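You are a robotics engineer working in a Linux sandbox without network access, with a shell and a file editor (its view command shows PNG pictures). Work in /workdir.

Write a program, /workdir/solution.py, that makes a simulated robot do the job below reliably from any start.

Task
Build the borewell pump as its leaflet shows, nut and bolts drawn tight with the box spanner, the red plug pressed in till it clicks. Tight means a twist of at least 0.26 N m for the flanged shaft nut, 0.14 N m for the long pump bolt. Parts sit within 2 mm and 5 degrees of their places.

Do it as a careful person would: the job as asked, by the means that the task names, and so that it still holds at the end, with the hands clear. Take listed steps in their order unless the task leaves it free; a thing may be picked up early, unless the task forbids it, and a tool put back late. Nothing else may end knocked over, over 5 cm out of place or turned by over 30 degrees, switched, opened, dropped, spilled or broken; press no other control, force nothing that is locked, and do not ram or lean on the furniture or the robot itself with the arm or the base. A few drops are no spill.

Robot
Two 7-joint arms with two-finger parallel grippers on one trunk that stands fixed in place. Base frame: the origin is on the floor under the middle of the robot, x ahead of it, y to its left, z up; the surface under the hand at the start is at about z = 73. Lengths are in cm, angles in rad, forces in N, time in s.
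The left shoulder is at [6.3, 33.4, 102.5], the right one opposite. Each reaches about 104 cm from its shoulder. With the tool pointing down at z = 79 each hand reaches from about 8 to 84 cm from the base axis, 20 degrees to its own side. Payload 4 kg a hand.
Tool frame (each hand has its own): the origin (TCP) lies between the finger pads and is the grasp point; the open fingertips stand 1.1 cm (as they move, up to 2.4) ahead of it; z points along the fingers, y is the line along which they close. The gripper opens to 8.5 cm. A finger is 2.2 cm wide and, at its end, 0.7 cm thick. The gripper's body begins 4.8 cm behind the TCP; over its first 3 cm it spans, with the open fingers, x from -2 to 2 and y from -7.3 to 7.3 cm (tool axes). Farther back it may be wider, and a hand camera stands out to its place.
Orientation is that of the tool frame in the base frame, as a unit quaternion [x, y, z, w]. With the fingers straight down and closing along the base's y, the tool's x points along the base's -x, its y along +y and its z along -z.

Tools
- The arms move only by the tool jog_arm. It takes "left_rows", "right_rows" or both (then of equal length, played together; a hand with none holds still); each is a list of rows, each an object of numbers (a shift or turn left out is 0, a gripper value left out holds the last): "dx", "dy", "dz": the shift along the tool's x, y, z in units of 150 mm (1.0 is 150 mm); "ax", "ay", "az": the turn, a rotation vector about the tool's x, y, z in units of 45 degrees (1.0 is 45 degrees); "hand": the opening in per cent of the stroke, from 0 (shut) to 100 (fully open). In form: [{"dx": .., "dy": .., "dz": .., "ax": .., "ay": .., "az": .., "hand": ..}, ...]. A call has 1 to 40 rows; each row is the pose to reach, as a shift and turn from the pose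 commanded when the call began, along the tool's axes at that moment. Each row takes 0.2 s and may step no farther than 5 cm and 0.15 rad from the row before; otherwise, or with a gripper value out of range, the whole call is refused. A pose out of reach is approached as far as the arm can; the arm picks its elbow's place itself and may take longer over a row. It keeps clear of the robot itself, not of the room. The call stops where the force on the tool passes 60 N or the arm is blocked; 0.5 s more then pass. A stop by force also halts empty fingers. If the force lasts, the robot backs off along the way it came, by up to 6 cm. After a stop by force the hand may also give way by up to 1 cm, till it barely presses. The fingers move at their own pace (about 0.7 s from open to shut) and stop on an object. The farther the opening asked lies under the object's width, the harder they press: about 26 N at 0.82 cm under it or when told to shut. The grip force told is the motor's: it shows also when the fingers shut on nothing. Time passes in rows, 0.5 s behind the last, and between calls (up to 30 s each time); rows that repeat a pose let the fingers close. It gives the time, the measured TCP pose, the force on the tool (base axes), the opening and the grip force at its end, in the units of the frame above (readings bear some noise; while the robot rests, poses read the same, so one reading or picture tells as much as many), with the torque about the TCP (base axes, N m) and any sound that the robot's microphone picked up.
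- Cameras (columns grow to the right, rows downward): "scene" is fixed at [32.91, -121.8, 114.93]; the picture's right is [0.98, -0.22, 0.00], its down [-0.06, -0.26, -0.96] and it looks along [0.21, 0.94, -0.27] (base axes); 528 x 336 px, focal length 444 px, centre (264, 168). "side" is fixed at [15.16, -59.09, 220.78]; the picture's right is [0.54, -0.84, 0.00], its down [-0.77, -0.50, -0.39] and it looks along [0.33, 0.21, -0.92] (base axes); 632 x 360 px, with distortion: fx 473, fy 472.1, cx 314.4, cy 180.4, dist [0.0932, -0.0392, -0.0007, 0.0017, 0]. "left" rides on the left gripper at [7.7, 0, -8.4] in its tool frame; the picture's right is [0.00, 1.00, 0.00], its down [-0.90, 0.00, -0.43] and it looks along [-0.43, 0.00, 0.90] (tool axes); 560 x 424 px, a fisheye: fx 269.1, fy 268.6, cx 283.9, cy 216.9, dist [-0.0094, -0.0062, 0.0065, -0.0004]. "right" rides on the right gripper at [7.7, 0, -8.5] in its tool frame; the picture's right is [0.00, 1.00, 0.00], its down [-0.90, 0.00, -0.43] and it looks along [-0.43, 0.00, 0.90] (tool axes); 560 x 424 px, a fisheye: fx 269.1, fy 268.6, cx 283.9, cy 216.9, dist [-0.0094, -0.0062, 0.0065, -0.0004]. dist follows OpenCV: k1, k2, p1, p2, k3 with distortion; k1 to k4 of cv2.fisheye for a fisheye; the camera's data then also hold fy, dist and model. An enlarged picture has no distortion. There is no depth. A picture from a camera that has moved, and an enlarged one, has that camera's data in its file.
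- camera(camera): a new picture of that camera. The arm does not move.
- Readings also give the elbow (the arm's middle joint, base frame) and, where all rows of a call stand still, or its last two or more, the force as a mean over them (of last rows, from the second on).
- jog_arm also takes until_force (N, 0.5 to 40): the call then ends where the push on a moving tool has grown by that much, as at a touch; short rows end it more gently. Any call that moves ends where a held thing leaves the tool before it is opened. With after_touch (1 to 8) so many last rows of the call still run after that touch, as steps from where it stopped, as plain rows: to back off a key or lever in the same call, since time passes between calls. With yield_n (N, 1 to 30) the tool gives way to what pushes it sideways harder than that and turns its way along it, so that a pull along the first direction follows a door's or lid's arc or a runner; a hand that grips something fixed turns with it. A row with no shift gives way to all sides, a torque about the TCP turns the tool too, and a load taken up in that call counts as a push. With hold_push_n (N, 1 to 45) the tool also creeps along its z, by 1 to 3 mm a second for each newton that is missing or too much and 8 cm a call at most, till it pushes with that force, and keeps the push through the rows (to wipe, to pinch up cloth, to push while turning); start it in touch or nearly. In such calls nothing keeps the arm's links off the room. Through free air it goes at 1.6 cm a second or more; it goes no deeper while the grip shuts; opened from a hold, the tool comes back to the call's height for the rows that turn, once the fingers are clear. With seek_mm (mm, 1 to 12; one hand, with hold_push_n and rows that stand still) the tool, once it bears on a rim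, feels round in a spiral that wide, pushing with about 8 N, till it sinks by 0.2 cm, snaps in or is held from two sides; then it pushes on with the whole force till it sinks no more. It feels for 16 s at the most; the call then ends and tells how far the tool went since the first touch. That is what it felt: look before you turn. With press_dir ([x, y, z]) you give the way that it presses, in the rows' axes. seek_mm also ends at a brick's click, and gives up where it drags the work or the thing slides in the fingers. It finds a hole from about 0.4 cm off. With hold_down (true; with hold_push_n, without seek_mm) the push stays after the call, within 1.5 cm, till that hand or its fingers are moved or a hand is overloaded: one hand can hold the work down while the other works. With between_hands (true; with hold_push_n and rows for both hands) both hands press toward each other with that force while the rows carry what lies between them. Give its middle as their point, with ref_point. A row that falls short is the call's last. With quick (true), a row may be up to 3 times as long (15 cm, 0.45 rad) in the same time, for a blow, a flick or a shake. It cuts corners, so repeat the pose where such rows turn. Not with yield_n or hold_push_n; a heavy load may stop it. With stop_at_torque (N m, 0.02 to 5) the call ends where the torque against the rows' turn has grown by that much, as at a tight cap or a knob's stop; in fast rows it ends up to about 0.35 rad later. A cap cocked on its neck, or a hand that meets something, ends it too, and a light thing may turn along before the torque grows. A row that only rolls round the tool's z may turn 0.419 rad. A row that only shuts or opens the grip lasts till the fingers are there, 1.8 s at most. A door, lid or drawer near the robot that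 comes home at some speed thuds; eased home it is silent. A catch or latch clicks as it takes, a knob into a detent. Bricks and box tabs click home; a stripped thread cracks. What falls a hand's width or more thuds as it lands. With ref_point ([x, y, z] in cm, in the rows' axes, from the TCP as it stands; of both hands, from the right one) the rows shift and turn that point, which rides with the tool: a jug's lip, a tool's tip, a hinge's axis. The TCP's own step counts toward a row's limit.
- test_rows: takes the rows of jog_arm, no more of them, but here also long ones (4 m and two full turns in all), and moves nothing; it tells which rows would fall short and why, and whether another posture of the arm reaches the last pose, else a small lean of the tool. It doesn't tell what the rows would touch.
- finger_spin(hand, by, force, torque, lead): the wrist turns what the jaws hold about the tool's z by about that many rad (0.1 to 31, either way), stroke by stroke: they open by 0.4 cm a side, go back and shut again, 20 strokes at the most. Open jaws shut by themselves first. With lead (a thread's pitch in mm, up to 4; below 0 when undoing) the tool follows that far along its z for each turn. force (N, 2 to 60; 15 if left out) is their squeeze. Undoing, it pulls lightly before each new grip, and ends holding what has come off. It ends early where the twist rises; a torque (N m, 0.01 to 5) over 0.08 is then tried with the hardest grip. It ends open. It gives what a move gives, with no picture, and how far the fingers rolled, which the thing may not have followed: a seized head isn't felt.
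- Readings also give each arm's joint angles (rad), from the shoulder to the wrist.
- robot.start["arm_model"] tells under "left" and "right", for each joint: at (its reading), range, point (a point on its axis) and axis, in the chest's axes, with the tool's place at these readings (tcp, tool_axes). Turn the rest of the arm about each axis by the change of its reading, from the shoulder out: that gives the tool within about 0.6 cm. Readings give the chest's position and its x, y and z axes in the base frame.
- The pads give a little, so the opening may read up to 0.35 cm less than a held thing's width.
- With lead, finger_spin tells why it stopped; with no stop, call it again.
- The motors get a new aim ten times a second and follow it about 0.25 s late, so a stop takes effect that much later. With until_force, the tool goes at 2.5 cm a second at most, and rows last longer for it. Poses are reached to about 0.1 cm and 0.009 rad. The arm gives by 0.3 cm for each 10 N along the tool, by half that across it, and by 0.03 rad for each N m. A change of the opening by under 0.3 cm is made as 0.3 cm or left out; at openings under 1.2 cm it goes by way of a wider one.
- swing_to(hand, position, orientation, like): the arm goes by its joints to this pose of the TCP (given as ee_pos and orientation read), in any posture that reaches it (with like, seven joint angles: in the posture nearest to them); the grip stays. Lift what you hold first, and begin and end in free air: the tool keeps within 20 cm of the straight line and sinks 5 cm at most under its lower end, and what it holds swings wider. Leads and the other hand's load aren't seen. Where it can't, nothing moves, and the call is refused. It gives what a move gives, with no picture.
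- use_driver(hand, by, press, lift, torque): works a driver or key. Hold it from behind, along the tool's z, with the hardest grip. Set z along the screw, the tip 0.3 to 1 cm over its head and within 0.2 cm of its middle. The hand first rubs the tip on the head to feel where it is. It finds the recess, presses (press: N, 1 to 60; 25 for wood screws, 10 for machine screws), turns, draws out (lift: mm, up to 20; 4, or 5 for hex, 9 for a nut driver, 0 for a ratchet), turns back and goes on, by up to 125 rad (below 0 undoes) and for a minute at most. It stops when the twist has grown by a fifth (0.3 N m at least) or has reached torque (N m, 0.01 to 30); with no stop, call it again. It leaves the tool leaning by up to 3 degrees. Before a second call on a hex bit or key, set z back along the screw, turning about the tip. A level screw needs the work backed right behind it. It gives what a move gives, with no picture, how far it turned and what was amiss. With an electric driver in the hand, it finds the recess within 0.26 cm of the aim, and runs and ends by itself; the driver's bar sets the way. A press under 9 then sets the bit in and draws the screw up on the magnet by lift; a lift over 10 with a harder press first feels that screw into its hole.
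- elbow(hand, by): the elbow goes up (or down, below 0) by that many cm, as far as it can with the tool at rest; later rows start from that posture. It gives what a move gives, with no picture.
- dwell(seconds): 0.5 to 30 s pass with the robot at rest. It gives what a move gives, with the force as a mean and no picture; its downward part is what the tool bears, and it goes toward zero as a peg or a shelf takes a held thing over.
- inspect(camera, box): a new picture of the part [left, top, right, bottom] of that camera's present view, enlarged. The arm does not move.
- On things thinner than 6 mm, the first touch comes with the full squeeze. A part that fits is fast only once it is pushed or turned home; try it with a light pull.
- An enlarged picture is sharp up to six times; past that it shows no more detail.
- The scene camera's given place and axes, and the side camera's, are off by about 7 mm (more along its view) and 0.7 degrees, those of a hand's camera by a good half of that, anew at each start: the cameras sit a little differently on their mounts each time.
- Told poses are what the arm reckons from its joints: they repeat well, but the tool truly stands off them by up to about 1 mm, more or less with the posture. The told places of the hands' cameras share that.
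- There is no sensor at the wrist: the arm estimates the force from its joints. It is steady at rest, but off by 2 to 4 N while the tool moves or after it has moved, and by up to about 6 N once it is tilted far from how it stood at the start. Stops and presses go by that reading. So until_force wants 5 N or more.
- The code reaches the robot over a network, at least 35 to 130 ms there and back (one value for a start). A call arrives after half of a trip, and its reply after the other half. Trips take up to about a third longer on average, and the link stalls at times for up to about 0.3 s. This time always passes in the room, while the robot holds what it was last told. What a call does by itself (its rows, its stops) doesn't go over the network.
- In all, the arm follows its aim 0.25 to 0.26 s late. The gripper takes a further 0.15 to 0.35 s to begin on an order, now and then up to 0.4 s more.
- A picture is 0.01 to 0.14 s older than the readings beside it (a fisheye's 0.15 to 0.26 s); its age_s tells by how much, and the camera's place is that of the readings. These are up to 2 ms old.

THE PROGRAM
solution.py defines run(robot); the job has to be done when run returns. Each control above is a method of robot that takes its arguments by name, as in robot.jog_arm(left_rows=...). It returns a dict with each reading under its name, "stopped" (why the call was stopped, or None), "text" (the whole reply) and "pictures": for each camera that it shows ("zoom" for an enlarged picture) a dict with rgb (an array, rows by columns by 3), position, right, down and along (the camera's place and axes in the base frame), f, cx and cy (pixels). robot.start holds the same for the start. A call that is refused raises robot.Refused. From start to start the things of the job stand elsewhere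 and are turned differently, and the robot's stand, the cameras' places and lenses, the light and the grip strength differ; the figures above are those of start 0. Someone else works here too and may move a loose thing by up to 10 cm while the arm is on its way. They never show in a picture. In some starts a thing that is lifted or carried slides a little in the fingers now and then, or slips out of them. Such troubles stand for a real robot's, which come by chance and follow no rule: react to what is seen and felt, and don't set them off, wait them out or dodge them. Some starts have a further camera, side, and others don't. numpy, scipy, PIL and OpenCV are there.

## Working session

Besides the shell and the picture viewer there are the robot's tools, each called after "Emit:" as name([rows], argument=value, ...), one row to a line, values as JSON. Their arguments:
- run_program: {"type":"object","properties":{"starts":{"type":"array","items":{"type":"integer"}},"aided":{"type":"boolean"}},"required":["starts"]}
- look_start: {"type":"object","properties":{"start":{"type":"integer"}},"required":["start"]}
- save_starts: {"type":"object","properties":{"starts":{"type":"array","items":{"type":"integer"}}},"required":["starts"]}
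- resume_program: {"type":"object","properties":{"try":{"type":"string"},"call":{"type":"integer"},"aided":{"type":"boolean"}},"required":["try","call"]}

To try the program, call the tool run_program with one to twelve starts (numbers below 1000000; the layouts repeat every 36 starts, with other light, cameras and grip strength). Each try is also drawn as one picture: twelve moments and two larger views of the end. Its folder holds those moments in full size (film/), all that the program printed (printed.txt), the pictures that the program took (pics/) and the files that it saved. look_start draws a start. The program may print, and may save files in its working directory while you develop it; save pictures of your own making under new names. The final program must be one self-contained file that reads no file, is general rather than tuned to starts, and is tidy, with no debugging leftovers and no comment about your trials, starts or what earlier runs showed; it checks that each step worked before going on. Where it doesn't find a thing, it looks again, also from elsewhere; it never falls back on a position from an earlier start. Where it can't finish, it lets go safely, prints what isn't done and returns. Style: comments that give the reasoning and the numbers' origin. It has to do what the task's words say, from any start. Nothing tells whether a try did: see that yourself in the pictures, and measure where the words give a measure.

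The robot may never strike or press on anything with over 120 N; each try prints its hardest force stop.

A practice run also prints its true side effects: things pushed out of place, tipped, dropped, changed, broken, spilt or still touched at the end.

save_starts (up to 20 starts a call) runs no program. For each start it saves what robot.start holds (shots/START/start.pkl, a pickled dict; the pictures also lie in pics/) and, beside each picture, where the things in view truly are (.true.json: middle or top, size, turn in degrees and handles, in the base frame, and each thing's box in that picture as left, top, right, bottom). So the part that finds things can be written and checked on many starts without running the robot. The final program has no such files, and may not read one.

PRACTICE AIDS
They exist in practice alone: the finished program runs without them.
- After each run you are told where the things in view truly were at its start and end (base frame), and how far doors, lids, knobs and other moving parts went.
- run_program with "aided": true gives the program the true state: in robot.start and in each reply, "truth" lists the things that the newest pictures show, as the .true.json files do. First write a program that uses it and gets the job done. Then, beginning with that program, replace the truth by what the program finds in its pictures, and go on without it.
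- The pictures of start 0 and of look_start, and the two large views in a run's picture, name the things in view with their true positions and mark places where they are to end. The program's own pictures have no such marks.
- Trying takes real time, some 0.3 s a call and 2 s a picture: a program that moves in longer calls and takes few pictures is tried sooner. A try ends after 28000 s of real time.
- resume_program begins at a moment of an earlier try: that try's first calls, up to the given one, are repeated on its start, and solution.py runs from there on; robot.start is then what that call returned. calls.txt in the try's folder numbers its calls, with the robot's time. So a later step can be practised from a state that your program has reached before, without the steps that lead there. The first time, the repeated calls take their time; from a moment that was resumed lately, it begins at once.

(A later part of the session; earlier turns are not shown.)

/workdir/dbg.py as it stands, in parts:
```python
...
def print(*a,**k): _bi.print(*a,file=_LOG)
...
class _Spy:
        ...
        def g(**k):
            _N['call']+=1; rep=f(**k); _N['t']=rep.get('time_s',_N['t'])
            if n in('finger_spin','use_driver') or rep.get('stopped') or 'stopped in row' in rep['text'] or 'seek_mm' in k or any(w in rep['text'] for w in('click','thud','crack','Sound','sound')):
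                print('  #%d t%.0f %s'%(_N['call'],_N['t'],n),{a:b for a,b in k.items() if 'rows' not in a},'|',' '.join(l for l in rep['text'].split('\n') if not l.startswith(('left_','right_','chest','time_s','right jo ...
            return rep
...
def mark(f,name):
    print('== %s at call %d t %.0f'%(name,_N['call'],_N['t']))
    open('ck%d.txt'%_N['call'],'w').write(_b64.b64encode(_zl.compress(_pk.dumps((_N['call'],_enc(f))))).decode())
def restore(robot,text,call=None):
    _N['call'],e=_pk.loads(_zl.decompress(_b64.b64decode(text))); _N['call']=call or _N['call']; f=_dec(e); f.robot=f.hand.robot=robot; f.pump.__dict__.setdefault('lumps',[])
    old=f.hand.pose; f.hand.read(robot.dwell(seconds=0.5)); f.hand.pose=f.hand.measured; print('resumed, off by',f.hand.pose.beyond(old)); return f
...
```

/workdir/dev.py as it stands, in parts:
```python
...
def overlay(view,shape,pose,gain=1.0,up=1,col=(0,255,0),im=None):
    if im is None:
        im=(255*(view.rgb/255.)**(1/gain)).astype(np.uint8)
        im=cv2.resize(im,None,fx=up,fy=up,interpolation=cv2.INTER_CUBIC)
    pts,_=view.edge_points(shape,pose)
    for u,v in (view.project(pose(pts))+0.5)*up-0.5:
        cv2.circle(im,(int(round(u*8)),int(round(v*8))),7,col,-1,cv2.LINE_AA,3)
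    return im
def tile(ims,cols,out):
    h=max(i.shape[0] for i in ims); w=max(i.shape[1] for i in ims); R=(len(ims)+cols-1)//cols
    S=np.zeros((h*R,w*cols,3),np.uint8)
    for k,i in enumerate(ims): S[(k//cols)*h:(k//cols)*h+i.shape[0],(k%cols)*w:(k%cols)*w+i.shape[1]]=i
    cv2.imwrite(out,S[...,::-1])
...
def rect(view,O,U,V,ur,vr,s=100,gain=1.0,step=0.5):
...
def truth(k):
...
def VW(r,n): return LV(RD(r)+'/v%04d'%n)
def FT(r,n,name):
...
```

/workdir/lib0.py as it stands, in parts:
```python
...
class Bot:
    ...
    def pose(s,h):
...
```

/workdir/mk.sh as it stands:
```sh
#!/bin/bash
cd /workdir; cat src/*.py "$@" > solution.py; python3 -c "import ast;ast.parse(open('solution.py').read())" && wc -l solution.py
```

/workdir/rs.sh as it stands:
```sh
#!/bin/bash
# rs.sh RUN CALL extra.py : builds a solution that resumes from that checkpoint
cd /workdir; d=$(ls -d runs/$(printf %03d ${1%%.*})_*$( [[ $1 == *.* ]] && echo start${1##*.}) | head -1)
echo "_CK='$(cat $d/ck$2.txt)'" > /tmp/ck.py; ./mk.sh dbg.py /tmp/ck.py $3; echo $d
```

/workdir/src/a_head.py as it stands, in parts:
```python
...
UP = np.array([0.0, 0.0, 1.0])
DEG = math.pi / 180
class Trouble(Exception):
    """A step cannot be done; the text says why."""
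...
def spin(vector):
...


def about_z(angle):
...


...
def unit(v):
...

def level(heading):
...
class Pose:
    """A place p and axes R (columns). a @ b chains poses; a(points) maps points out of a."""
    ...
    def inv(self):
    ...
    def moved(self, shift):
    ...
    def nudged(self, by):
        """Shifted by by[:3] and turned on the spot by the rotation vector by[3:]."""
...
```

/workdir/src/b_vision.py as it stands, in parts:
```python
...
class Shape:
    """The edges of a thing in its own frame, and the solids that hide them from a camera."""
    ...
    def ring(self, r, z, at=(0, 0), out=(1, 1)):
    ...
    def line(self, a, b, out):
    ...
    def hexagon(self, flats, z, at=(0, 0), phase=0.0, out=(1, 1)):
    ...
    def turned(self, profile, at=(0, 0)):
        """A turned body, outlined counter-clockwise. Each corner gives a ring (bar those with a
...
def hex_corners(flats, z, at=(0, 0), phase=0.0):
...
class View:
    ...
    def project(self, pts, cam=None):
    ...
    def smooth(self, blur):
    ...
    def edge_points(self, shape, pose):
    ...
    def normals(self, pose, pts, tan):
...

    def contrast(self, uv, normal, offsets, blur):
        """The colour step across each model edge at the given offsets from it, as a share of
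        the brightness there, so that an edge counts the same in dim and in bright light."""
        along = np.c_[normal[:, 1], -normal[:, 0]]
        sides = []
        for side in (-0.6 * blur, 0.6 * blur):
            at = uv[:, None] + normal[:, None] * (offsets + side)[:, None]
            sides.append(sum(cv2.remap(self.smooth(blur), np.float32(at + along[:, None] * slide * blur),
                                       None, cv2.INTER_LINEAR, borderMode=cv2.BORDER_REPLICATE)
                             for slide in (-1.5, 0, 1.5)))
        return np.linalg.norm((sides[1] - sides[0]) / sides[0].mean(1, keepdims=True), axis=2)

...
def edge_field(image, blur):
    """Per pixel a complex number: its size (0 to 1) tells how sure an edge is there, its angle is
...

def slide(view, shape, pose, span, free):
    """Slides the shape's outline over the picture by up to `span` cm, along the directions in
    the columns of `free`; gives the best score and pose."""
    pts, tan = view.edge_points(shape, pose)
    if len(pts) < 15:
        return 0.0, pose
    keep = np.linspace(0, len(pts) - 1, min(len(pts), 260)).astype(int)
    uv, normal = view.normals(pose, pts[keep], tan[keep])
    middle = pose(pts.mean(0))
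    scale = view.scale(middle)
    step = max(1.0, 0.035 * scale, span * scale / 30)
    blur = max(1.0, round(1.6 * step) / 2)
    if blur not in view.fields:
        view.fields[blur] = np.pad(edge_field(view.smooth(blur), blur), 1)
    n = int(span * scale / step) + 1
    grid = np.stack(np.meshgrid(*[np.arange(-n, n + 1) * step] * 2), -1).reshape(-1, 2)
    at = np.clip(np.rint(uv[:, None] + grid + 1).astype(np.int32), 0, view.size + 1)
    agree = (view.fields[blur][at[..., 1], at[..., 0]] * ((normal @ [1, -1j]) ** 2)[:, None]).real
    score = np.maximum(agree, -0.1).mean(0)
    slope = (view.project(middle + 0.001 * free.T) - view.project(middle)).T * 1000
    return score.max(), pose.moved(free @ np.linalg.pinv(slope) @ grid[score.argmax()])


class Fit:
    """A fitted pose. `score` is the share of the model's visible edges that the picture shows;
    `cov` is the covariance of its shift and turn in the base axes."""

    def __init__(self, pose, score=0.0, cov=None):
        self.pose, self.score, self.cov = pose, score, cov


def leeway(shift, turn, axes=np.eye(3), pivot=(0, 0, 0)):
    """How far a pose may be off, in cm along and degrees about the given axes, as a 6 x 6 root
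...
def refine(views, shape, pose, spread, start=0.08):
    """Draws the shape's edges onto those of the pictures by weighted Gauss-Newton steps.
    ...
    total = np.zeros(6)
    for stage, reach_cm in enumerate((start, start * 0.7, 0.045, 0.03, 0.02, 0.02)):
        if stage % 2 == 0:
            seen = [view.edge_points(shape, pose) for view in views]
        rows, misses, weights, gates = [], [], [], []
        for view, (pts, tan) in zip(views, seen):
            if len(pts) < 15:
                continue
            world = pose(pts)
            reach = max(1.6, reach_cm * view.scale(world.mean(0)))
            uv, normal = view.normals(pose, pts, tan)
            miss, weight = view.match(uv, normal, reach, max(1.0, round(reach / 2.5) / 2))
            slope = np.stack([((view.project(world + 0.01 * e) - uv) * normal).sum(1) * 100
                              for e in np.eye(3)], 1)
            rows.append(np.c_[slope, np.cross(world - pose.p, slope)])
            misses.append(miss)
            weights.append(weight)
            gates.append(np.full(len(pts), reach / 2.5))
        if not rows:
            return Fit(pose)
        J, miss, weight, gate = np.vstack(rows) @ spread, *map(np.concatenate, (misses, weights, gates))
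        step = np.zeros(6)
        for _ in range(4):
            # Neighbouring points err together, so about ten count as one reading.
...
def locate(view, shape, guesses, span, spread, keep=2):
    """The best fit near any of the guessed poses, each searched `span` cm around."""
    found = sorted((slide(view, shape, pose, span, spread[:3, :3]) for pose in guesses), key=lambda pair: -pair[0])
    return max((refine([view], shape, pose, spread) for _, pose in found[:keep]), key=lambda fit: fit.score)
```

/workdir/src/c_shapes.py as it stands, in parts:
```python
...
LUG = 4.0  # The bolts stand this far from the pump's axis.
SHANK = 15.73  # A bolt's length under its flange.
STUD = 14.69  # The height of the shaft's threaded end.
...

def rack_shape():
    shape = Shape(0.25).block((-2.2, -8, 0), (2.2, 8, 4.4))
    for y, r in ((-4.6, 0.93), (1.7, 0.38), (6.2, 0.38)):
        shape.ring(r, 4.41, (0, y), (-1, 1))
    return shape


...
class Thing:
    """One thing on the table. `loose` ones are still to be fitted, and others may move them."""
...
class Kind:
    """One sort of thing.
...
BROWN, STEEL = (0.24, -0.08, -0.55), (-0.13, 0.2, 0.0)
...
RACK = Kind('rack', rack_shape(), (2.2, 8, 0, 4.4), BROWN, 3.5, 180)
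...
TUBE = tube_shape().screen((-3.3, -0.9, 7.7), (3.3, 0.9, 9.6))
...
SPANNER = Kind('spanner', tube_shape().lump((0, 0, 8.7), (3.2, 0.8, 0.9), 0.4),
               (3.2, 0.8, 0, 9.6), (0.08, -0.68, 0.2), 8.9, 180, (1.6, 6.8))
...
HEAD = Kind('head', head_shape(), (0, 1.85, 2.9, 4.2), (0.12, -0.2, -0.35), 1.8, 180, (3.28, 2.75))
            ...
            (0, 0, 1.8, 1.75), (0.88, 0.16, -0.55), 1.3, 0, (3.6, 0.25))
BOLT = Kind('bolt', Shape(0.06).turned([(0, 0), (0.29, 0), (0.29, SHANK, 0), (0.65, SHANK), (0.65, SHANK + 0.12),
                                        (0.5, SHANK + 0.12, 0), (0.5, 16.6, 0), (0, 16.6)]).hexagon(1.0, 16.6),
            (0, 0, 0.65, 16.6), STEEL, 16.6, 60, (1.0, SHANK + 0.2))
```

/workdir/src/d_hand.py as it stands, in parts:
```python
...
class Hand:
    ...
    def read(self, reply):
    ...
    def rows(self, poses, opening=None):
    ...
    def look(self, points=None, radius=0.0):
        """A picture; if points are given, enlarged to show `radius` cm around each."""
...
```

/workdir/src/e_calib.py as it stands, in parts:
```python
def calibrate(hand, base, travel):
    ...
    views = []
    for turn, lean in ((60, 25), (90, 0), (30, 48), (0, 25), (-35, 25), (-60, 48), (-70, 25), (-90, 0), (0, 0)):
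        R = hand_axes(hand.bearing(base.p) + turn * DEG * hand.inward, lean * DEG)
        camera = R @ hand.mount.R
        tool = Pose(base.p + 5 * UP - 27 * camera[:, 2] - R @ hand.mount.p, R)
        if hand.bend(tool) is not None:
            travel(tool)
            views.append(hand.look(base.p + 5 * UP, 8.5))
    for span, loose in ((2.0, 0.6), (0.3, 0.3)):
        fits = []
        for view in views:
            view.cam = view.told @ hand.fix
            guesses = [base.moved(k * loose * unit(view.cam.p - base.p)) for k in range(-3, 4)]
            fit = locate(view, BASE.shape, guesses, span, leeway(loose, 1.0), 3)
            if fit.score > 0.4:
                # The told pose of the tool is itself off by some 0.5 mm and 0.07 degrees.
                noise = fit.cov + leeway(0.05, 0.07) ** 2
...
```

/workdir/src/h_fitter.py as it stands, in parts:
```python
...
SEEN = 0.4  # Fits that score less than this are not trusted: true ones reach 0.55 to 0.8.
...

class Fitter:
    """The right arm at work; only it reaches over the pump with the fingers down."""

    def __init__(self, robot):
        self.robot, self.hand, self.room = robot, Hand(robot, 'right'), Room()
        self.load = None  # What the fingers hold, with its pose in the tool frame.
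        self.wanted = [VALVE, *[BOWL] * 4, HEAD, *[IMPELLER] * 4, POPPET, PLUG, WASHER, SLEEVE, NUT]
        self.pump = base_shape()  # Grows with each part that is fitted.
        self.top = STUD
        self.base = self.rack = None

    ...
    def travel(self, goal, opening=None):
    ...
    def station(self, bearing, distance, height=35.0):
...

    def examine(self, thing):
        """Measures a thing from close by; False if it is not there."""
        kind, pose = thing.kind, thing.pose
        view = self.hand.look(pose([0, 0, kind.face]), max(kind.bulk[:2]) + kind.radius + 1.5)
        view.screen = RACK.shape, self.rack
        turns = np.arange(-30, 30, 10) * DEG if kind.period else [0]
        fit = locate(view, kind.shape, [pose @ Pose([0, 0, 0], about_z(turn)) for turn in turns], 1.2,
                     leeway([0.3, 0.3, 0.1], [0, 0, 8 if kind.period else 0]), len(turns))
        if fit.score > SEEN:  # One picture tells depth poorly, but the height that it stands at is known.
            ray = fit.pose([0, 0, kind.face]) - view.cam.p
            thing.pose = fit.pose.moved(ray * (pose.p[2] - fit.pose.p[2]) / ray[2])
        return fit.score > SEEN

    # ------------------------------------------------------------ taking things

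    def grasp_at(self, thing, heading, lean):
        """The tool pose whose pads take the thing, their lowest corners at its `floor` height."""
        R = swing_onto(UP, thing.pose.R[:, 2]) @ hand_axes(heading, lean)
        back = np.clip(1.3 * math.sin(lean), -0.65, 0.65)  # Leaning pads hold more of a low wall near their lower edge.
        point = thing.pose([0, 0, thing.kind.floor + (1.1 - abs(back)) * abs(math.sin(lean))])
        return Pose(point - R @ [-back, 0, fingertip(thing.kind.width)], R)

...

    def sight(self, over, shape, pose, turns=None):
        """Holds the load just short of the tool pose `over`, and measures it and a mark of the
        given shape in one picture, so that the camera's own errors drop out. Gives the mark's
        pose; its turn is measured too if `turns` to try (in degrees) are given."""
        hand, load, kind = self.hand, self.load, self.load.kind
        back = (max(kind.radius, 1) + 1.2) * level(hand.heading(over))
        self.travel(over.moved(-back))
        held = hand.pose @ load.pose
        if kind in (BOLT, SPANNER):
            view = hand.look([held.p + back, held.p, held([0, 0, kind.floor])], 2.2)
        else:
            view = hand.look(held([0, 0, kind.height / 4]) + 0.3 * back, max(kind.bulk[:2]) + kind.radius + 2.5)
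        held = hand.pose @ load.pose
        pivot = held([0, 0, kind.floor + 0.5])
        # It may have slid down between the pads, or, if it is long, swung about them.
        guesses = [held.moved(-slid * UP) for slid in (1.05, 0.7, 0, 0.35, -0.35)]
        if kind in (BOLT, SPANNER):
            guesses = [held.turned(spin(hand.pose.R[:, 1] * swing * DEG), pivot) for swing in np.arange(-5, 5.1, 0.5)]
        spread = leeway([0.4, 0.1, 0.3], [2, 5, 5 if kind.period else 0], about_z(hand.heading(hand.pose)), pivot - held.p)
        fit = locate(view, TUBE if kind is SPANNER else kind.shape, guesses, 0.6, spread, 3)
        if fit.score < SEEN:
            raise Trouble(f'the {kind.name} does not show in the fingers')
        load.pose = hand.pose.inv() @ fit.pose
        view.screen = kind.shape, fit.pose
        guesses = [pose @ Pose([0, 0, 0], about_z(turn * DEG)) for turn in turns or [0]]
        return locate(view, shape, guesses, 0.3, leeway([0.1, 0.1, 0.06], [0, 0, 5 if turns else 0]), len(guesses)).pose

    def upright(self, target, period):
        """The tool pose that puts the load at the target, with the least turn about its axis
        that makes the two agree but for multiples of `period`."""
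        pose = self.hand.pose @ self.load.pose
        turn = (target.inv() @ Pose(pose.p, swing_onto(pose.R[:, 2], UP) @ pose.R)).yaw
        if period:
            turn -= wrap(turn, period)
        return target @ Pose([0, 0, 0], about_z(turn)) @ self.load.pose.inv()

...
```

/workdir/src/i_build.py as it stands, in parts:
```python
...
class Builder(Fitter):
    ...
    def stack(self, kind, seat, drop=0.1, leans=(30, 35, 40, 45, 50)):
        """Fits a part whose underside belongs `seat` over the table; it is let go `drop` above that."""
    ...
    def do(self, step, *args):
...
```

View /workdir/v/a.png

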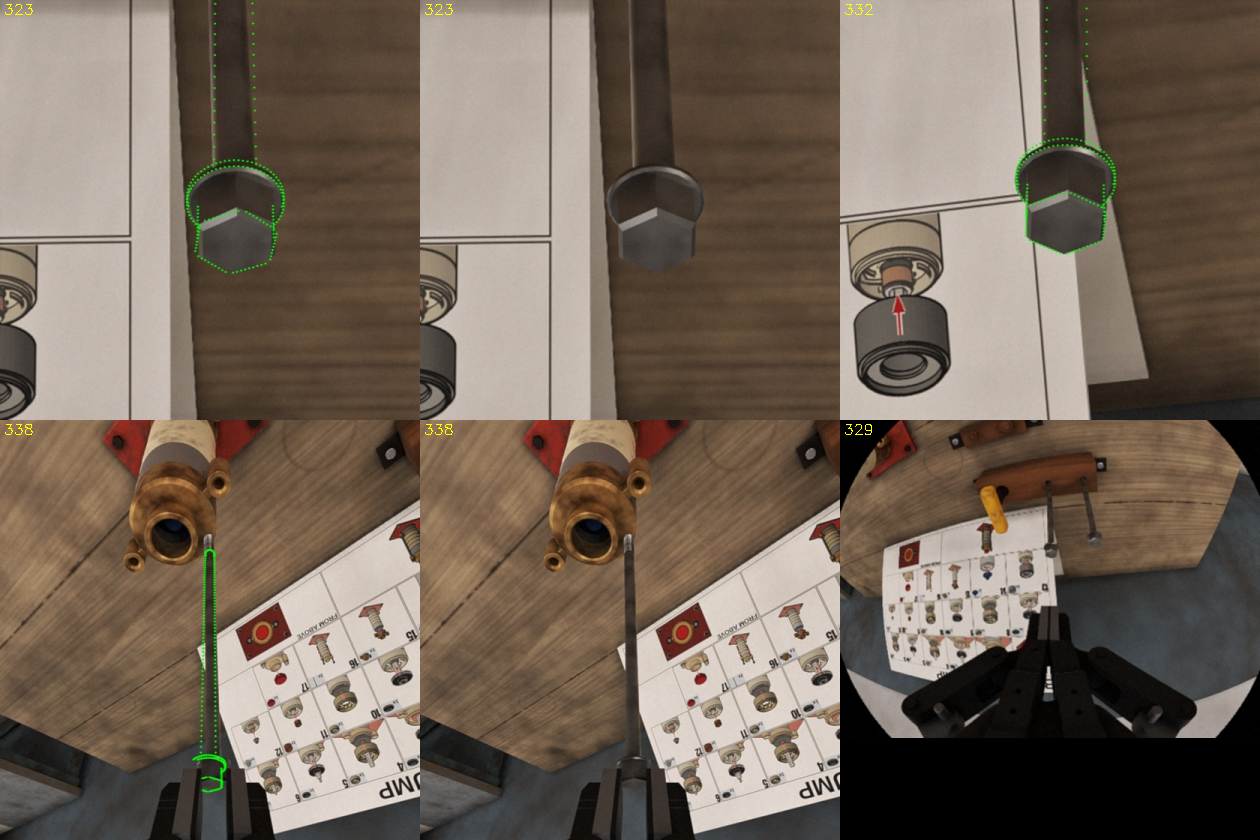

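```bash
cd /workdir && cat > /tmp/a.py <<'E'
exec(open('dev.py').read())
v=VW(37,338); s,g=FT(37,338,'BOLT'); print(v.rgb.shape,v.f,s.p,g.p)
u=v.project(s.p); print(u, v.project(s([0,0,16])))
def crop(v,c,h,k):
    x,y=np.int32(c); im=np.pad(v.rgb,((h,h),(h,h),(0,0)))[y:y+2*h,x:x+2*h]; im=(255*(im/255.)**(1/1.5)).astype(np.uint8); return cv2.resize(im,None,fx=k,fy=k,interpolation=cv2.INTER_CUBIC)
ims=[crop(v,u,50,4),crop(v,v.project(s([0,0,16])),50,4)]
v=VW(37,332); s,g=FT(37,332,'BOLT'); ims.append(crop(v,v.project(s([0,0,16])),100,2))
tile(ims,3,'v/a.png')
E
python3 -c "exec(open('/tmp/a.py').read())"
```

```text
(560, 560, 3) [491.8 491.8] [ 59.521 -23.238  93.929] [ 59.171 -22.371  93.911]
[279.312 178.831] [277.178 466.858]
```

View /workdir/v/a.png

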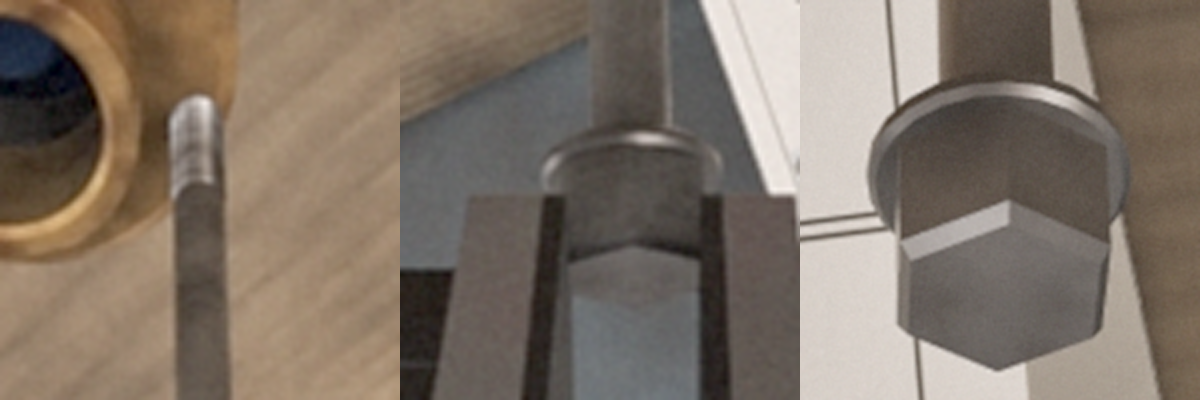

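```bash
cd /workdir && cat > /tmp/a.py <<'E'
exec(open('dev.py').read())
def build(D):
    S=16.6-D['h']
    s=Shape(0.05).turned([(0,13),(D['r'],13,0),(D['r'],S,0),(D['R'],S),(D['R'],S+D['t'],0),(0.5,S+D['t']+.05,0),(0.45,16.55,0),(0,16.55)])
    s.hexagon(1.0,16.6-D['c']).hexagon(D['top'],16.6)
    for c in hex_corners(1.0,S+.25): s.line(c,np.r_[c[:2],16.6-D['c']],unit(c*[1,1,0]))
    return s
ims=[]; data=[]
for r,n in ((37,323),(37,332),(35,330)):
    v=VW(r,n); s,g=FT(r,n,'BOLT'); data.append((v,s))
def ev(D,show=False):
    sh=build(D); tot=0
    for v,s in data:
        piv=s([0,0,16.3])
        f=max((refine([v],sh,(s@Pose([0,0,0],about_z(t*DEG))),leeway([.1,.1,.2],[2,2,8],pivot=piv-s.p),0.05) for t in (0,8)),key=lambda f:f.score); tot+=f.score
        if show: print(f.score,f.pose([0,0,16.6]),f.pose.tilt/DEG,f.pose.yaw/DEG); u=np.int32(v.project(piv)); ims.append(overlay(v,sh,f.pose,1.5,2)[2*u[1]-220:2*u[1]+180,2*u[0]-200:2*u[0]+200])
    return tot/3
D=dict(h=.8,r=.275,R=.64,t=.08,c=.06,top=.93); best=ev(D); print(best)
for it in range(2):
  for k,st in dict(h=.04,R=.015,r=.01,c=.02,top=.02).items():
    for sg in (1,-1):
        while True:
            E=dict(D); E[k]+=sg*st; e=ev(E)
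            if e>best: D,best=E,e
            else: break
print(D,best); ev(D,True); tile(ims,3,'v/a.png')
E
python3 -c "exec(open('/tmp/a.py').read())"
```

```text
0.5854409873842893
{'h': 0.76, 'r': 0.28500000000000003, 'R': 0.64, 't': 0.08, 'c': 0.039999999999999994, 'top': 0.91} 0.6623563573544416
0.7088086307258613 [72.147  0.58  90.086] 1.3778906059813079 0.10378735239455303
0.7504572593410891 [72.284  0.632 90.031] 1.6998359333232236 -12.306523274285372
0.5278031819963748 [72.321  0.579 90.274] 0.6134642283335087 6.609082460506846
```

```bash
cd /workdir && cat > /tmp/a.py <<'E'
exec(open('dev.py').read())
def build(Lt,c=.06,rt=.3):
    S=15.8
    s=Shape(0.05).turned([(0,0),(rt-c,0,0),(rt,c),(rt,Lt),(0.28,Lt,0),(0.28,S,0),(.64,S),(.64,S+.08,0),(0.5,S+.13,0),(0.45,16.55,0),(0,16.55)])
    s.hexagon(1.0,16.55).hexagon(.91,16.6)
    for c in hex_corners(1.0,S+.25): s.line(c,np.r_[c[:2],16.55],unit(c*[1,1,0]))
    return s
v=VW(37,338); s,g=FT(37,338,'BOLT'); piv=g([0,0,16.3]); T=v.tool
H=math.atan2(T.R[0,1],-T.R[1,1])
print('tool',T.p,'g',g.p,g.tilt/DEG)
ims=[]
for Lt in (1.6,2,2.4,2.8):
    sh=build(Lt); out=[]
    for sw in np.arange(-6,1,.5):
        p=g.turned(spin(T.R[:,1]*sw*DEG)@spin(level(H)*-0*DEG),piv)
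        p=slide(v,sh,p,0.6,np.eye(3))[1]
        f=refine([v],sh,p,leeway([.15,.1,.2],[2,5,5],about_z(H),piv-p.p),0.1); out.append(f)
    out.sort(key=lambda f:-f.score)
    print(Lt,[(round(f.score,2),T.inv()(f.pose.p).round(2),T.inv()(f.pose([0,0,16.6])).round(2)) for f in out[:2]])
    f=out[0]; im=overlay(v,sh,f.pose,1.5,3); u=np.int32(v.project(f.pose.p)*3); w=np.int32(v.project(piv)*3)
    ims.append(np.vstack([im[u[1]-60:u[1]+140,u[0]-100:u[0]+100],im[w[1]-100:w[1]+100,w[0]-100:w[0]+100]]))
print(T.inv()(g.p),T.inv()(g([0,0,16.6])))
tile(ims,4,'v/a.png')
E
python3 -c "exec(open('/tmp/a.py').read())"
```

```text
tool [ 58.662 -21.963 112.517] g [ 59.171 -22.371  93.911] 0.04962554154482658
1.6 [(0.42, array([ 8.01, -0.48, 17.16]), array([ 0.93, -0.31,  2.15])), (0.41, array([ 8.01, -0.48, 17.13]), array([ 0.97, -0.31,  2.1 ]))]
2 [(0.45, array([ 8.  , -0.48, 17.18]), array([ 0.91, -0.3 ,  2.18])), (0.43, array([ 8.02, -0.47, 16.75]), array([ 0.35, -0.31,  2.02]))]
2.4 [(0.44, array([ 8.01, -0.47, 17.18]), array([ 0.91, -0.31,  2.18])), (0.44, array([ 8.01, -0.47, 17.16]), array([ 0.93, -0.31,  2.15]))]
2.8 [(0.45, array([ 8.01, -0.47, 17.16]), array([ 0.93, -0.31,  2.15])), (0.44, array([ 8.02, -0.48, 17.28]), array([ 1.03, -0.29,  2.22]))]
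[ 8.727  0.    16.445] [0.427 0.    2.069]
```

```bash
cd /workdir && cat > /tmp/a.py <<'E'
exec(open('dev.py').read())
for k in sorted(int(d) for d in os.listdir('shots')):
    T=truth(k); print(k,[(t['centre'][:2],t.get('yaw'),t.get('tilt')) for t in T if 'bolt' in t['name']],[t['centre'] for t in T if 'spanner' in t['name']],[t['centre'] for t in T if 'washer' in t['name']])
v=VW(37,329); k,_=FT(36,268,'RACK'); print(k.p,k.yaw/DEG)
v2=VW(36,268)
tile([rect(v,k([0,0,4.4]),k.R[:,1],-k.R[:,0],(-9,9),(-3,3),s=60,gain=1.6)],1,'v/a.png')
E
python3 -c "exec(open('/tmp/a.py').read())" | cut -c1-200
```

```text
0 [([71.8, 4.5], -90.0, 2), ([72.2, 0.4], -90.0, 2)] [] [[63.7, -3.8, 74.7]]
1 [([71.8, 4.5], -90.0, 2), ([72.2, 0.4], -90.0, 2)] [] [[63.7, -3.8, 74.7]]
2 [([71.8, 4.5], -90.0, 2), ([72.2, 0.4], -90.0, 2)] [] [[63.7, -3.8, 74.7]]
3 [([71.8, -0.5], -90.0, 2), ([72.2, -4.6], -90.0, 2)] [] [[63.7, -8.8, 74.7]]
4 [([76.8, -0.5], -90.0, 2), ([77.2, -4.6], -90.0, 2)] [] [[68.7, -8.8, 74.7]]
5 [([71.8, 4.5], -90.0, 2), ([72.2, 0.4], -90.0, 2)] [] [[63.7, -3.8, 74.7]]
6 [([71.8, 4.5], -90.0, 2), ([72.2, 0.4], -90.0, 2)] [] [[63.7, -3.8, 74.7]]
7 [([71.8, 4.5], -90.0, 2), ([72.2, 0.4], -90.0, 2)] [] [[63.7, -3.8, 74.7]]
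8 [([71.8, 4.5], -90.0, 2), ([72.2, 0.4], -90.0, 2)] [] [[63.7, -3.8, 74.7]]
9 [([71.8, 4.5], -90.0, 2), ([72.2, 0.4], -90.0, 2)] [] [[63.7, -3.8, 74.7]]
10 [([71.8, 4.5], -90.0, 2), ([72.2, 0.4], -90.0, 2)] [] [[63.7, -3.8, 74.7]]
11 [([71.8, 4.5], -90.0, 2), ([72.2, 0.4], -90.0, 2)] [] [[63.7, -3.8, 74.7]]
12 [([71.8, 4.5], -90.0, 2), ([72.2, 0.4], -90.0, 2)] [] [[63.7, -3.8, 74.7]]
13 [([71.8, 4.5], -90.0, 2), ([72.2, 0.4], -90.0, 2)] [] [[63.7, -3.8, 74.7]]
14 [([76.8, -5.5], -90.0, 2), ([77.2, -9.6], -90.0, 2)] [] [[68.7, -13.8, 74.7]]
15 [([71.8, 4.5], -90.0, 2), ([72.2, 0.4], -90.0, 2)] [] [[63.7, -3.8, 74.7]]
16 [([71.8, 4.5], -90.0, 2), ([72.2, 0.4], -90.0, 2)] [] [[63.7, -3.8, 74.7]]
17 [([71.8, 4.5], -90.0, 2), ([72.2, 0.4], -90.0, 2)] [] [[63.7, -3.8, 74.7]]
18 [([71.8, 4.5], -90.0, 2), ([72.2, 0.4], -90.0, 2)] [] [[63.7, -3.8, 74.7]]
19 [([71.8, 4.5], -90.0, 2), ([72.2, 0.4], -90.0, 2)] [] [[63.7, -3.8, 74.7]]
20 [([76.8, -0.5], -90.0, 2), ([77.2, -4.6], -90.0, 2)] [] [[68.7, -8.8, 74.7]]
21 [([71.8, 4.5], -90.0, 2), ([72.2, 0.4], -90.0, 2)] [] [[63.7, -3.8, 74.7]]
22 [([71.8, 4.5], -90.0, 2), ([72.2, 0.4], -90.0, 2)] [] [[63.7, -3.8, 74.7]]
23 [([71.8, 4.5], -90.0, 2), ([72.2, 0.4], -90.0, 2)] [] [[63.7, -3.8, 74.7]]
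24 [([71.8, 4.5], -90.0, 2), ([72.2, 0.4], -90.0, 2)] [] [[63.7, -3.8, 74.7]]
25 [([76.8, -0.5], -90.0, 2), ([77.2, -4.6], -90.0, 2)] [] [[68.7, -8.8, 74.7]]
[71.951 -1.509 73.05 ] -0.011651732874901349
```

View /workdir/v/a.png

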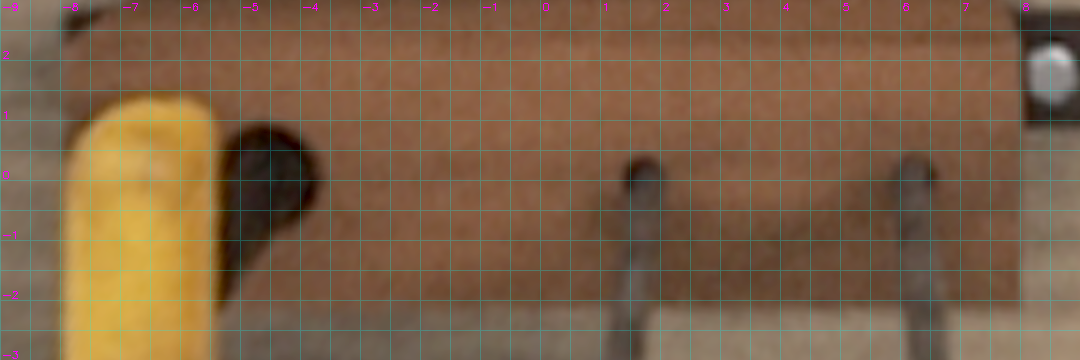

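```bash
cd /workdir && python3 - <<'E'
def sub(p,a,b,n=1):
    s=open(p).read(); assert s.count(a)>=1,(p,a); open(p,'w').write(s.replace(a,b) if n==0 else s.replace(a,b,n))
p='src/b_vision.py'; s=open(p).read()
a=s.index("def slide("); b=s.index("class Fit:")
s=s[:a]+'''def slide(view, shape, pose, span, spread):
    """Slides the shape's outline over the picture by up to `span` cm, in the two ways that its
    leeway makes likeliest; gives the best score and pose."""
    pts, tan = view.edge_points(shape, pose)
    if len(pts) < 15:
        return 0.0, pose
    keep = np.linspace(0, len(pts) - 1, min(len(pts), 260)).astype(int)
    uv, normal = view.normals(pose, pts[keep], tan[keep])
    slopes = view.slopes(pose, pts[keep]) @ spread
    ways = np.linalg.pinv(slopes.mean(0))
    ways /= np.linalg.norm(slopes @ ways, axis=1).max(0)  # Each moves the fastest point by one pixel.
    scale = view.scale(pose(pts.mean(0)))
    step = max(1.0, 0.035 * scale, span * scale / 30)
    blur = max(1.0, round(1.6 * step) / 2)
    if blur not in view.fields:
        view.fields[blur] = np.pad(edge_field(view.smooth(blur), blur), 1)
    n = int(span * scale / step) + 1
    grid = np.stack(np.meshgrid(*[np.arange(-n, n + 1) * step] * 2)).reshape(2, -1)
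    u, v = np.clip(np.rint(uv[..., None] + slopes @ ways @ grid + 1).astype(np.int32), 0,
                   view.size[:, None] + 1).swapaxes(0, 1)
    agree = (view.fields[blur][v, u] * ((normal @ [1, -1j]) ** 2)[:, None]).real
    score = np.maximum(agree, -0.1).mean(0)
    return score.max(), pose.nudged(spread @ ways @ grid[:, score.argmax()])


'''+s[b:]
s=s.replace('''    def contrast(self''','''    def slopes(self, pose, pts):
        """How the pixels of a thing's points move as its pose is nudged (points x 2 x 6)."""
        world = pose(pts)
        shift = np.stack([self.project(world + 0.01 * e) - self.project(world) for e in np.eye(3)], -1) * 100
        return np.dstack([shift, np.cross((world - pose.p)[:, None], shift)])

    def contrast(self''')
s=s.replace('''            world = pose(pts)
            reach = max(1.6, reach_cm * view.scale(world.mean(0)))''','''            reach = max(1.6, reach_cm * view.scale(pose(pts.mean(0))))''')
s=s.replace('''            slope = np.stack([((view.project(world + 0.01 * e) - uv) * normal).sum(1) * 100
                              for e in np.eye(3)], 1)
            rows.append(np.c_[slope, np.cross(world - pose.p, slope)])
''','''            rows.append((normal[..., None] * view.slopes(pose, pts)).sum(1))
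''')
s=s.replace("span, spread[:3, :3])","span, spread)")
open(p,'w').write(s)
sub('src/e_calib.py','((2.0, 0.6), (0.3, 0.3))','((2.6, 0.6), (0.4, 0.3))')
p='src/c_shapes.py'; s=open(p).read()
s=s.replace('SHANK = 15.73','SHANK = 15.8')
s=s[:s.index("BOLT = Kind(")]+"BOLT = Kind('bolt', bolt_shape(), (0, 0, 0.64, 16.6), STEEL, 16.6, 60, (1.0, SHANK + 0.18))\n"
s=s.replace('''def rack_shape''','''def bolt_shape(thread=2.4):
    shape = Shape(0.05).turned([(0, 0), (0.24, 0, 0), (0.3, 0.06), (0.3, thread), (0.28, thread, 0), (0.28, SHANK, 0),
                                (0.64, SHANK), (0.64, SHANK + 0.08, 0), (0.5, SHANK + 0.13, 0), (0.45, 16.55, 0), (0, 16.55)])
    for corner in hex_corners(1.0, SHANK + 0.25):
        shape.line(corner, corner + 0.5 * UP, unit(corner * [1, 1, 0]))
    return shape.hexagon(1.0, 16.55).hexagon(0.91, 16.6)


def rack_shape''')
open(p,'w').write(s)
E
cat > /tmp/a.py <<'E'
exec(open('dev.py').read())
v=VW(37,338); s,g=FT(37,338,'BOLT'); piv=g([0,0,16.3]); T=v.tool
H=math.atan2(T.R[0,1],-T.R[1,1])
ims=[]
for Lt in (1.6,2,2.2,2.4,2.8):
    sh=bolt_shape(Lt); t=time.time()
    f=locate(v,sh,[g.moved(-k*UP) for k in (0,.2,-.2)],1.8,leeway([.15,.05,.2],[2,5,5],about_z(H),piv-g.p),3)
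    print(Lt,round(f.score,2),T.inv()(f.pose.p).round(2),T.inv()(f.pose([0,0,16.6])).round(2),np.sqrt(np.diag(f.cov))[:3],time.time()-t)
    im=overlay(v,sh,f.pose,1.5,3); u=np.int32(v.project(f.pose.p)*3); w=np.int32(v.project(piv)*3)
    ims.append(np.vstack([im[u[1]-60:u[1]+140,u[0]-100:u[0]+100],im[w[1]-100:w[1]+100,w[0]-100:w[0]+100]]))
print(T.inv()(g.p),T.inv()(g([0,0,16.6])))
tile(ims,5,'v/a.png')
E
python3 -c "exec(open('/tmp/a.py').read())"
```

```text
1.6 0.69 [ 8.01 -0.49 16.85] [0.36 0.01 2.13] [0.035 0.032 0.059] 0.22471857070922852
2 0.71 [ 8.01 -0.49 16.85] [0.36 0.01 2.13] [0.034 0.03  0.059] 0.1839456558227539
2.2 0.71 [ 8.01 -0.49 16.85] [0.36 0.01 2.13] [0.033 0.03  0.059] 0.14703154563903809
2.4 0.72 [ 8.01 -0.49 16.86] [0.36 0.01 2.14] [0.033 0.03  0.059] 0.13761472702026367
2.8 0.72 [ 8.9  -0.49 16.33] [0.4  0.01 2.08] [0.03  0.026 0.052] 0.1579880714416504
[ 8.727  0.    16.445] [0.427 0.    2.069]
```

View /workdir/v/a.png

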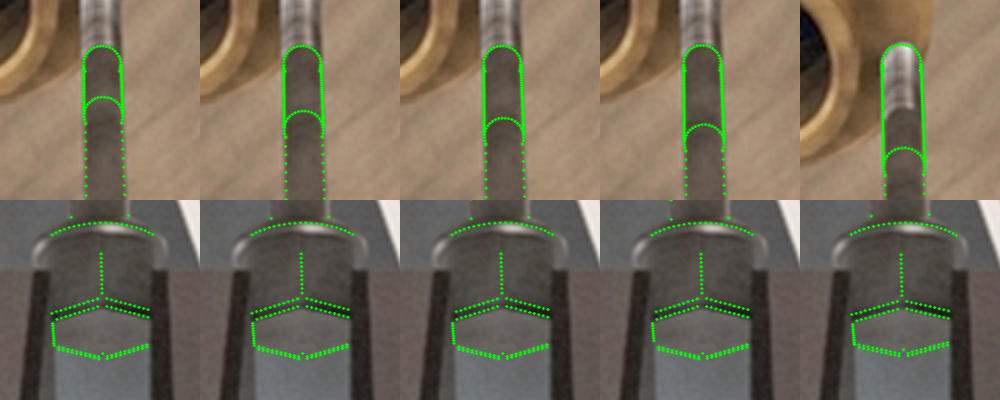

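```bash
cd /workdir && python3 - <<'E'
p='src/c_shapes.py'; s=open(p).read()
a=s.index("def bolt_shape"); b=s.index("def rack_shape")
s=s[:a]+'''def bolt_shape(thread=1.7):
    shape = Shape(0.06).turned([(0, 0), (0.28, 0, 0), (0.28, SHANK, 0), (0.64, SHANK), (0.64, SHANK + 0.08, 0),
                                (0.5, SHANK + 0.13, 0), (0.45, 16.55, 0), (0, 16.55)])
    for corner in hex_corners(1.0, SHANK + 0.25):
        shape.line(corner, corner + 0.5 * UP, unit(corner * [1, 1, 0]))
    shape.hexagon(1.0, 16.55).hexagon(0.91, 16.6)
    shape.gap = 0.02  # Both ends of the bright thread get much weight, or one may be taken for the other.
    shape.ring(0.3, 0.06, out=(1, 0)).ring(0.3, thread, out=(1, 0))
    shape.gap = 0.25
    return shape


'''+s[b:]
open(p,'w').write(s)
E
sed -i 's/for Lt in (1.6,2,2.2,2.4,2.8)/for Lt in (1.5,1.6,1.7,1.8,1.9)/' /tmp/a.py; python3 -c "exec(open('/tmp/a.py').read())"
```

```text
1.5 0.67 [ 8.9  -0.49 16.32] [0.41 0.01 2.07] [0.025 0.023 0.055] 0.29006028175354004
1.6 0.64 [ 8.01 -0.49 16.85] [0.37 0.   2.11] [0.03  0.028 0.062] 0.19936108589172363
1.7 0.64 [ 8.   -0.49 16.85] [0.37 0.   2.12] [0.03  0.028 0.062] 0.21137523651123047
1.8 0.71 [ 8.9  -0.48 16.33] [0.4  0.01 2.08] [0.023 0.022 0.054] 0.20220541954040527
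1.9 0.67 [ 8.91 -0.48 16.31] [0.42 0.01 2.05] [0.024 0.024 0.055] 0.2011702060699463
[ 8.727  0.    16.445] [0.427 0.    2.069]
```

```bash
cd /workdir && python3 - <<'E'
def sub(p,a,b,n=1):
    s=open(p).read(); assert s.count(a)>=1,(p,a); open(p,'w').write(s.replace(a,b) if n==0 else s.replace(a,b,n))
sub('src/c_shapes.py','def bolt_shape(thread=1.7):','def bolt_shape():')
sub('src/c_shapes.py','ring(0.3, thread,','ring(0.3, 1.8,')
p='src/h_fitter.py'; s=open(p).read()
a=s.index("    def sight"); b=s.index("    def upright")
s=s[:a]+'''    def measure_load(self, view):
        """Finds how the load sits in the fingers: it may have slid down between the pads, and a
        long one may have swung about them. Gives its pose in the room."""
        hand, kind = self.hand, self.load.kind
        shape, pose = TUBE if kind is SPANNER else kind.shape, hand.pose @ self.load.pose
        axes, turn = about_z(hand.heading(hand.pose)), [2, 5, 5 if kind.period else 0]
        shift, span = ([0.2, 0.05, 0.3], 2.2) if kind in LONG else ([0.4, 0.1, 0.3], 0.7)
        fit = locate(view, shape, [pose.moved(-slid * UP) for slid in (1.05, 0.7, 0, 0.35, -0.35)], span,
                     leeway(shift, turn, axes, pose.R[:, 2] * (kind.floor + 0.4)), 3)
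        if kind is BOLT:  # With its head found, the tip is sought again by itself.
            fit = locate(view, shape, [fit.pose], span, leeway(0.01, turn, axes, fit.pose.R[:, 2] * (kind.floor + 0.4)))
        if fit.score < SEEN:
            raise Trouble(f'the {kind.name} does not show in the fingers')
        self.load.pose = hand.pose.inv() @ fit.pose
        return fit.pose

    def sight(self, over, shape, pose, turns=None):
        """Holds the load just short of the tool pose `over`, and measures it and a mark of the
        given shape in one picture, so that the camera's own errors drop out. Gives the mark's
        pose; its turn is measured too if `turns` to try (in degrees) are given."""
        hand, kind = self.hand, self.load.kind
        back = (max(kind.radius, 1) + 1.2) * level(hand.heading(over))
        self.travel(over.moved(-back))
        held = hand.pose @ self.load.pose
        if kind in LONG:
            view = hand.look([held.p + back - 2 * UP, held.p, held([0, 0, kind.floor])], 1.6)
        else:
            view = hand.look(held([0, 0, kind.height / 4]) + 0.3 * back, max(kind.bulk[:2]) + kind.radius + 2.5)
        view.screen = kind.shape, self.measure_load(view)
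        guesses = [pose @ Pose([0, 0, 0], about_z(turn * DEG)) for turn in turns or [0]]
        return locate(view, shape, guesses, 0.4, leeway([0.1, 0.1, 0.06], [0, 0, 5 if turns else 0]), len(guesses)).pose

'''+s[b:]
a=s.index("    def examine"); b=s.index("    # ------------------------------------------------------------ taking")
s=s[:a]+'''    def examine(self, thing):
        """Measures a thing from close by; False if it is not there."""
        kind, pose = thing.kind, thing.pose
        yaw = 8 if kind.period else 0
        if kind is BOLT:  # It leans in its hole.
            view = self.hand.look([pose([0, 0, 8]), pose([0, 0, kind.face])], 1.6)
            spread = leeway([0.15, 0.15, 0.1], [2, 2, yaw], pivot=2 * UP)
        else:
            view = self.hand.look(pose([0, 0, kind.face]), max(kind.bulk[:2]) + kind.radius + 1.5)
            spread = leeway([0.3, 0.3, 0.1], [0, 0, yaw])
        view.screen = RACK.shape, self.rack
        turns = np.arange(-30, 30, 10) * DEG if kind.period else [0]
        fit = locate(view, kind.shape, [pose @ Pose([0, 0, 0], about_z(turn)) for turn in turns], 1.4, spread, len(turns))
        if fit.score > SEEN:  # One picture tells depth poorly, but the height that it stands at is known.
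            ray = fit.pose([0, 0, kind.face]) - view.cam.p
            thing.pose = fit.pose.moved(ray * (pose.p[2] - fit.pose.p[2]) / ray[2])
        return fit.score > SEEN

'''+s[b:]
s=s.replace('''

class Fitter:''','''LONG = (BOLT, SPANNER)


class Fitter:''')
open(p,'w').write(s)
E
cat > /tmp/a.py <<'E'
exec(open('dev.py').read())
class H:
    def heading(s,p): return math.atan2(p.R[0,1],-p.R[1,1])
for r,n,name in ((37,338,'BOLT'),(37,270,'SPANNER'),(37,256,'SPANNER'),(37,284,'VALVE'),(37,299,'POPPET'),(37,314,'HEAD')):
    v=VW(r,n); s,g=FT(r,n,name); K=globals()[name]
    f=Fitter.__new__(Fitter); f.hand=H(); f.hand.pose=v.tool
    out=[]
    for sw,ro,dx in ((0,0,0),(3,0,.1),(-3,1,-.1),(-5,-1,0),(5,0,0)):
        p=g.turned(spin(v.tool.R[:,1]*sw*DEG)@spin(level(f.hand.heading(v.tool))*ro*DEG),g([0,0,K.floor+.4])).moved(dx*v.tool.R[:,0])
        f.load=Thing(K,v.tool.inv()@p)
        try: f.measure_load(v); out.append(f.load.pose.p.round(2))
        except Trouble: out.append('x')
    print(name,(v.tool.inv()@s).p.round(2),*out)
E
python3 -c "exec(open('/tmp/a.py').read())"
```

```text
BOLT [ 8.01 -0.44 16.84] [ 8.9  -0.48 16.34] [ 8.9  -0.48 16.32] [ 8.   -0.49 16.72] [ 8.9  -0.48 16.31] [ 8.9  -0.48 16.34]
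SPANNER [ 3.52 -0.12  8.73] [ 3.52 -0.12  8.72] [ 3.53 -0.12  8.72] [ 3.52 -0.12  8.74] [ 3.53 -0.12  8.71] [ 3.52 -0.12  8.73]
SPANNER [3.51 0.08 8.82] [3.51 0.08 8.82] [3.51 0.08 8.81] [3.5  0.08 8.83] [3.51 0.08 8.82] [3.51 0.08 8.82]
VALVE [-1.34 -0.    2.98] [-1.34 -0.    2.98] [-1.33 -0.    2.98] [-1.35 -0.01  2.97] [-1.35  0.    2.97] [-1.33 -0.    2.98]
POPPET [-1.42 -0.01  3.79] [-1.42 -0.01  3.79] [-1.36 -0.    3.77] [-1.3  -0.01  3.54] [-1.45 -0.    3.77] [-1.35 -0.01  3.76]
HEAD [-2.19 -0.    4.96] [-2.19 -0.    4.96] [-2.19 -0.    4.96] [-2.19 -0.    4.96] [-2.25  0.01  4.93] [-2.15  0.02  5.3 ]
```

```bash
cd /workdir && python3 - <<'E'
p='src/h_fitter.py'; s=open(p).read()
a=s.index("        axes, turn = about_z(hand.heading"); b=s.index("        if fit.score < SEEN:\n            raise Trouble(f'the {kind.name} does not show")
s=s[:a]+'''        axes, pivot = about_z(hand.heading(hand.pose)), pose.R[:, 2] * (kind.floor + 0.4)
        shift, span = ([0.2, 0.05, 0.3], 2.2) if kind in LONG else ([0.4, 0.1, 0.3], 0.7)
        spread = leeway(shift, [2, 5, 5 if kind.period else 0], axes, pivot)
        pose = locate(view, shape, [pose.moved(-slid * UP) for slid in (1.05, 0.7, 0, 0.35, -0.35)], span, spread, 3).pose
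        # A swing shows only in a few edges, so the first fit is tried against swung ones.
        fit = locate(view, shape, [pose.turned(spin(axes[:, 1] * swing * DEG), pose.p + pivot) for swing in (-3, 0, 3)],
                     0.3, spread, 3)
'''+s[b:]
open(p,'w').write(s)
E
python3 -c "exec(open('/tmp/a.py').read())"
```

```text
BOLT [ 8.01 -0.44 16.84] [ 8.9  -0.48 16.34] [ 8.9  -0.48 16.33] [ 8.9  -0.48 16.24] [ 8.9  -0.48 16.32] [ 8.9  -0.48 16.34]
SPANNER [ 3.52 -0.12  8.73] [ 3.53 -0.12  8.73] [ 3.52 -0.12  8.73] [ 3.52 -0.12  8.73] [ 3.52 -0.12  8.72] [ 3.52 -0.12  8.73]
SPANNER [3.51 0.08 8.82] [3.51 0.08 8.82] [3.51 0.08 8.82] [3.51 0.08 8.82] [3.51 0.08 8.82] [3.51 0.08 8.82]
VALVE [-1.34 -0.    2.98] [-1.34 -0.    2.98] [-1.33 -0.    2.98] [-1.34 -0.    2.97] [-1.34 -0.    2.97] [-1.35 -0.    2.97]
POPPET [-1.42 -0.01  3.79] [-1.42 -0.02  3.79] [-1.42 -0.01  3.79] [-1.31 -0.01  3.57] [-1.42 -0.01  3.79] [-1.42 -0.01  3.79]
HEAD [-2.19 -0.    4.96] [-2.19 -0.    4.96] [-2.19 -0.    4.96] [-2.19 -0.    4.96] [-2.19 -0.    4.96] [-2.19 -0.    4.96]
```

```bash
cd /workdir && cat > ex5.py <<'E'
def rest3(f,head):
    bolts=[f.do(f.start_bolt,head,s) for s in (1,-1)]; mark(f,'bolts')
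    for b in bolts: f.do(f.tighten,b,0.55,0.25)
    f.do(f.put_spanner_back); mark(f,'tight')
    f.do(f.press_plug,head)
    f.travel(f.station(0,50))

@guarded
def run(robot):
    f=restore(robot,_CK)
    rest3(f,[t for t in f.room.things if t.kind is HEAD][0])
E
./rs.sh 37 320 ex5.py
```

```text
1458 solution.py
runs/037_start7
```

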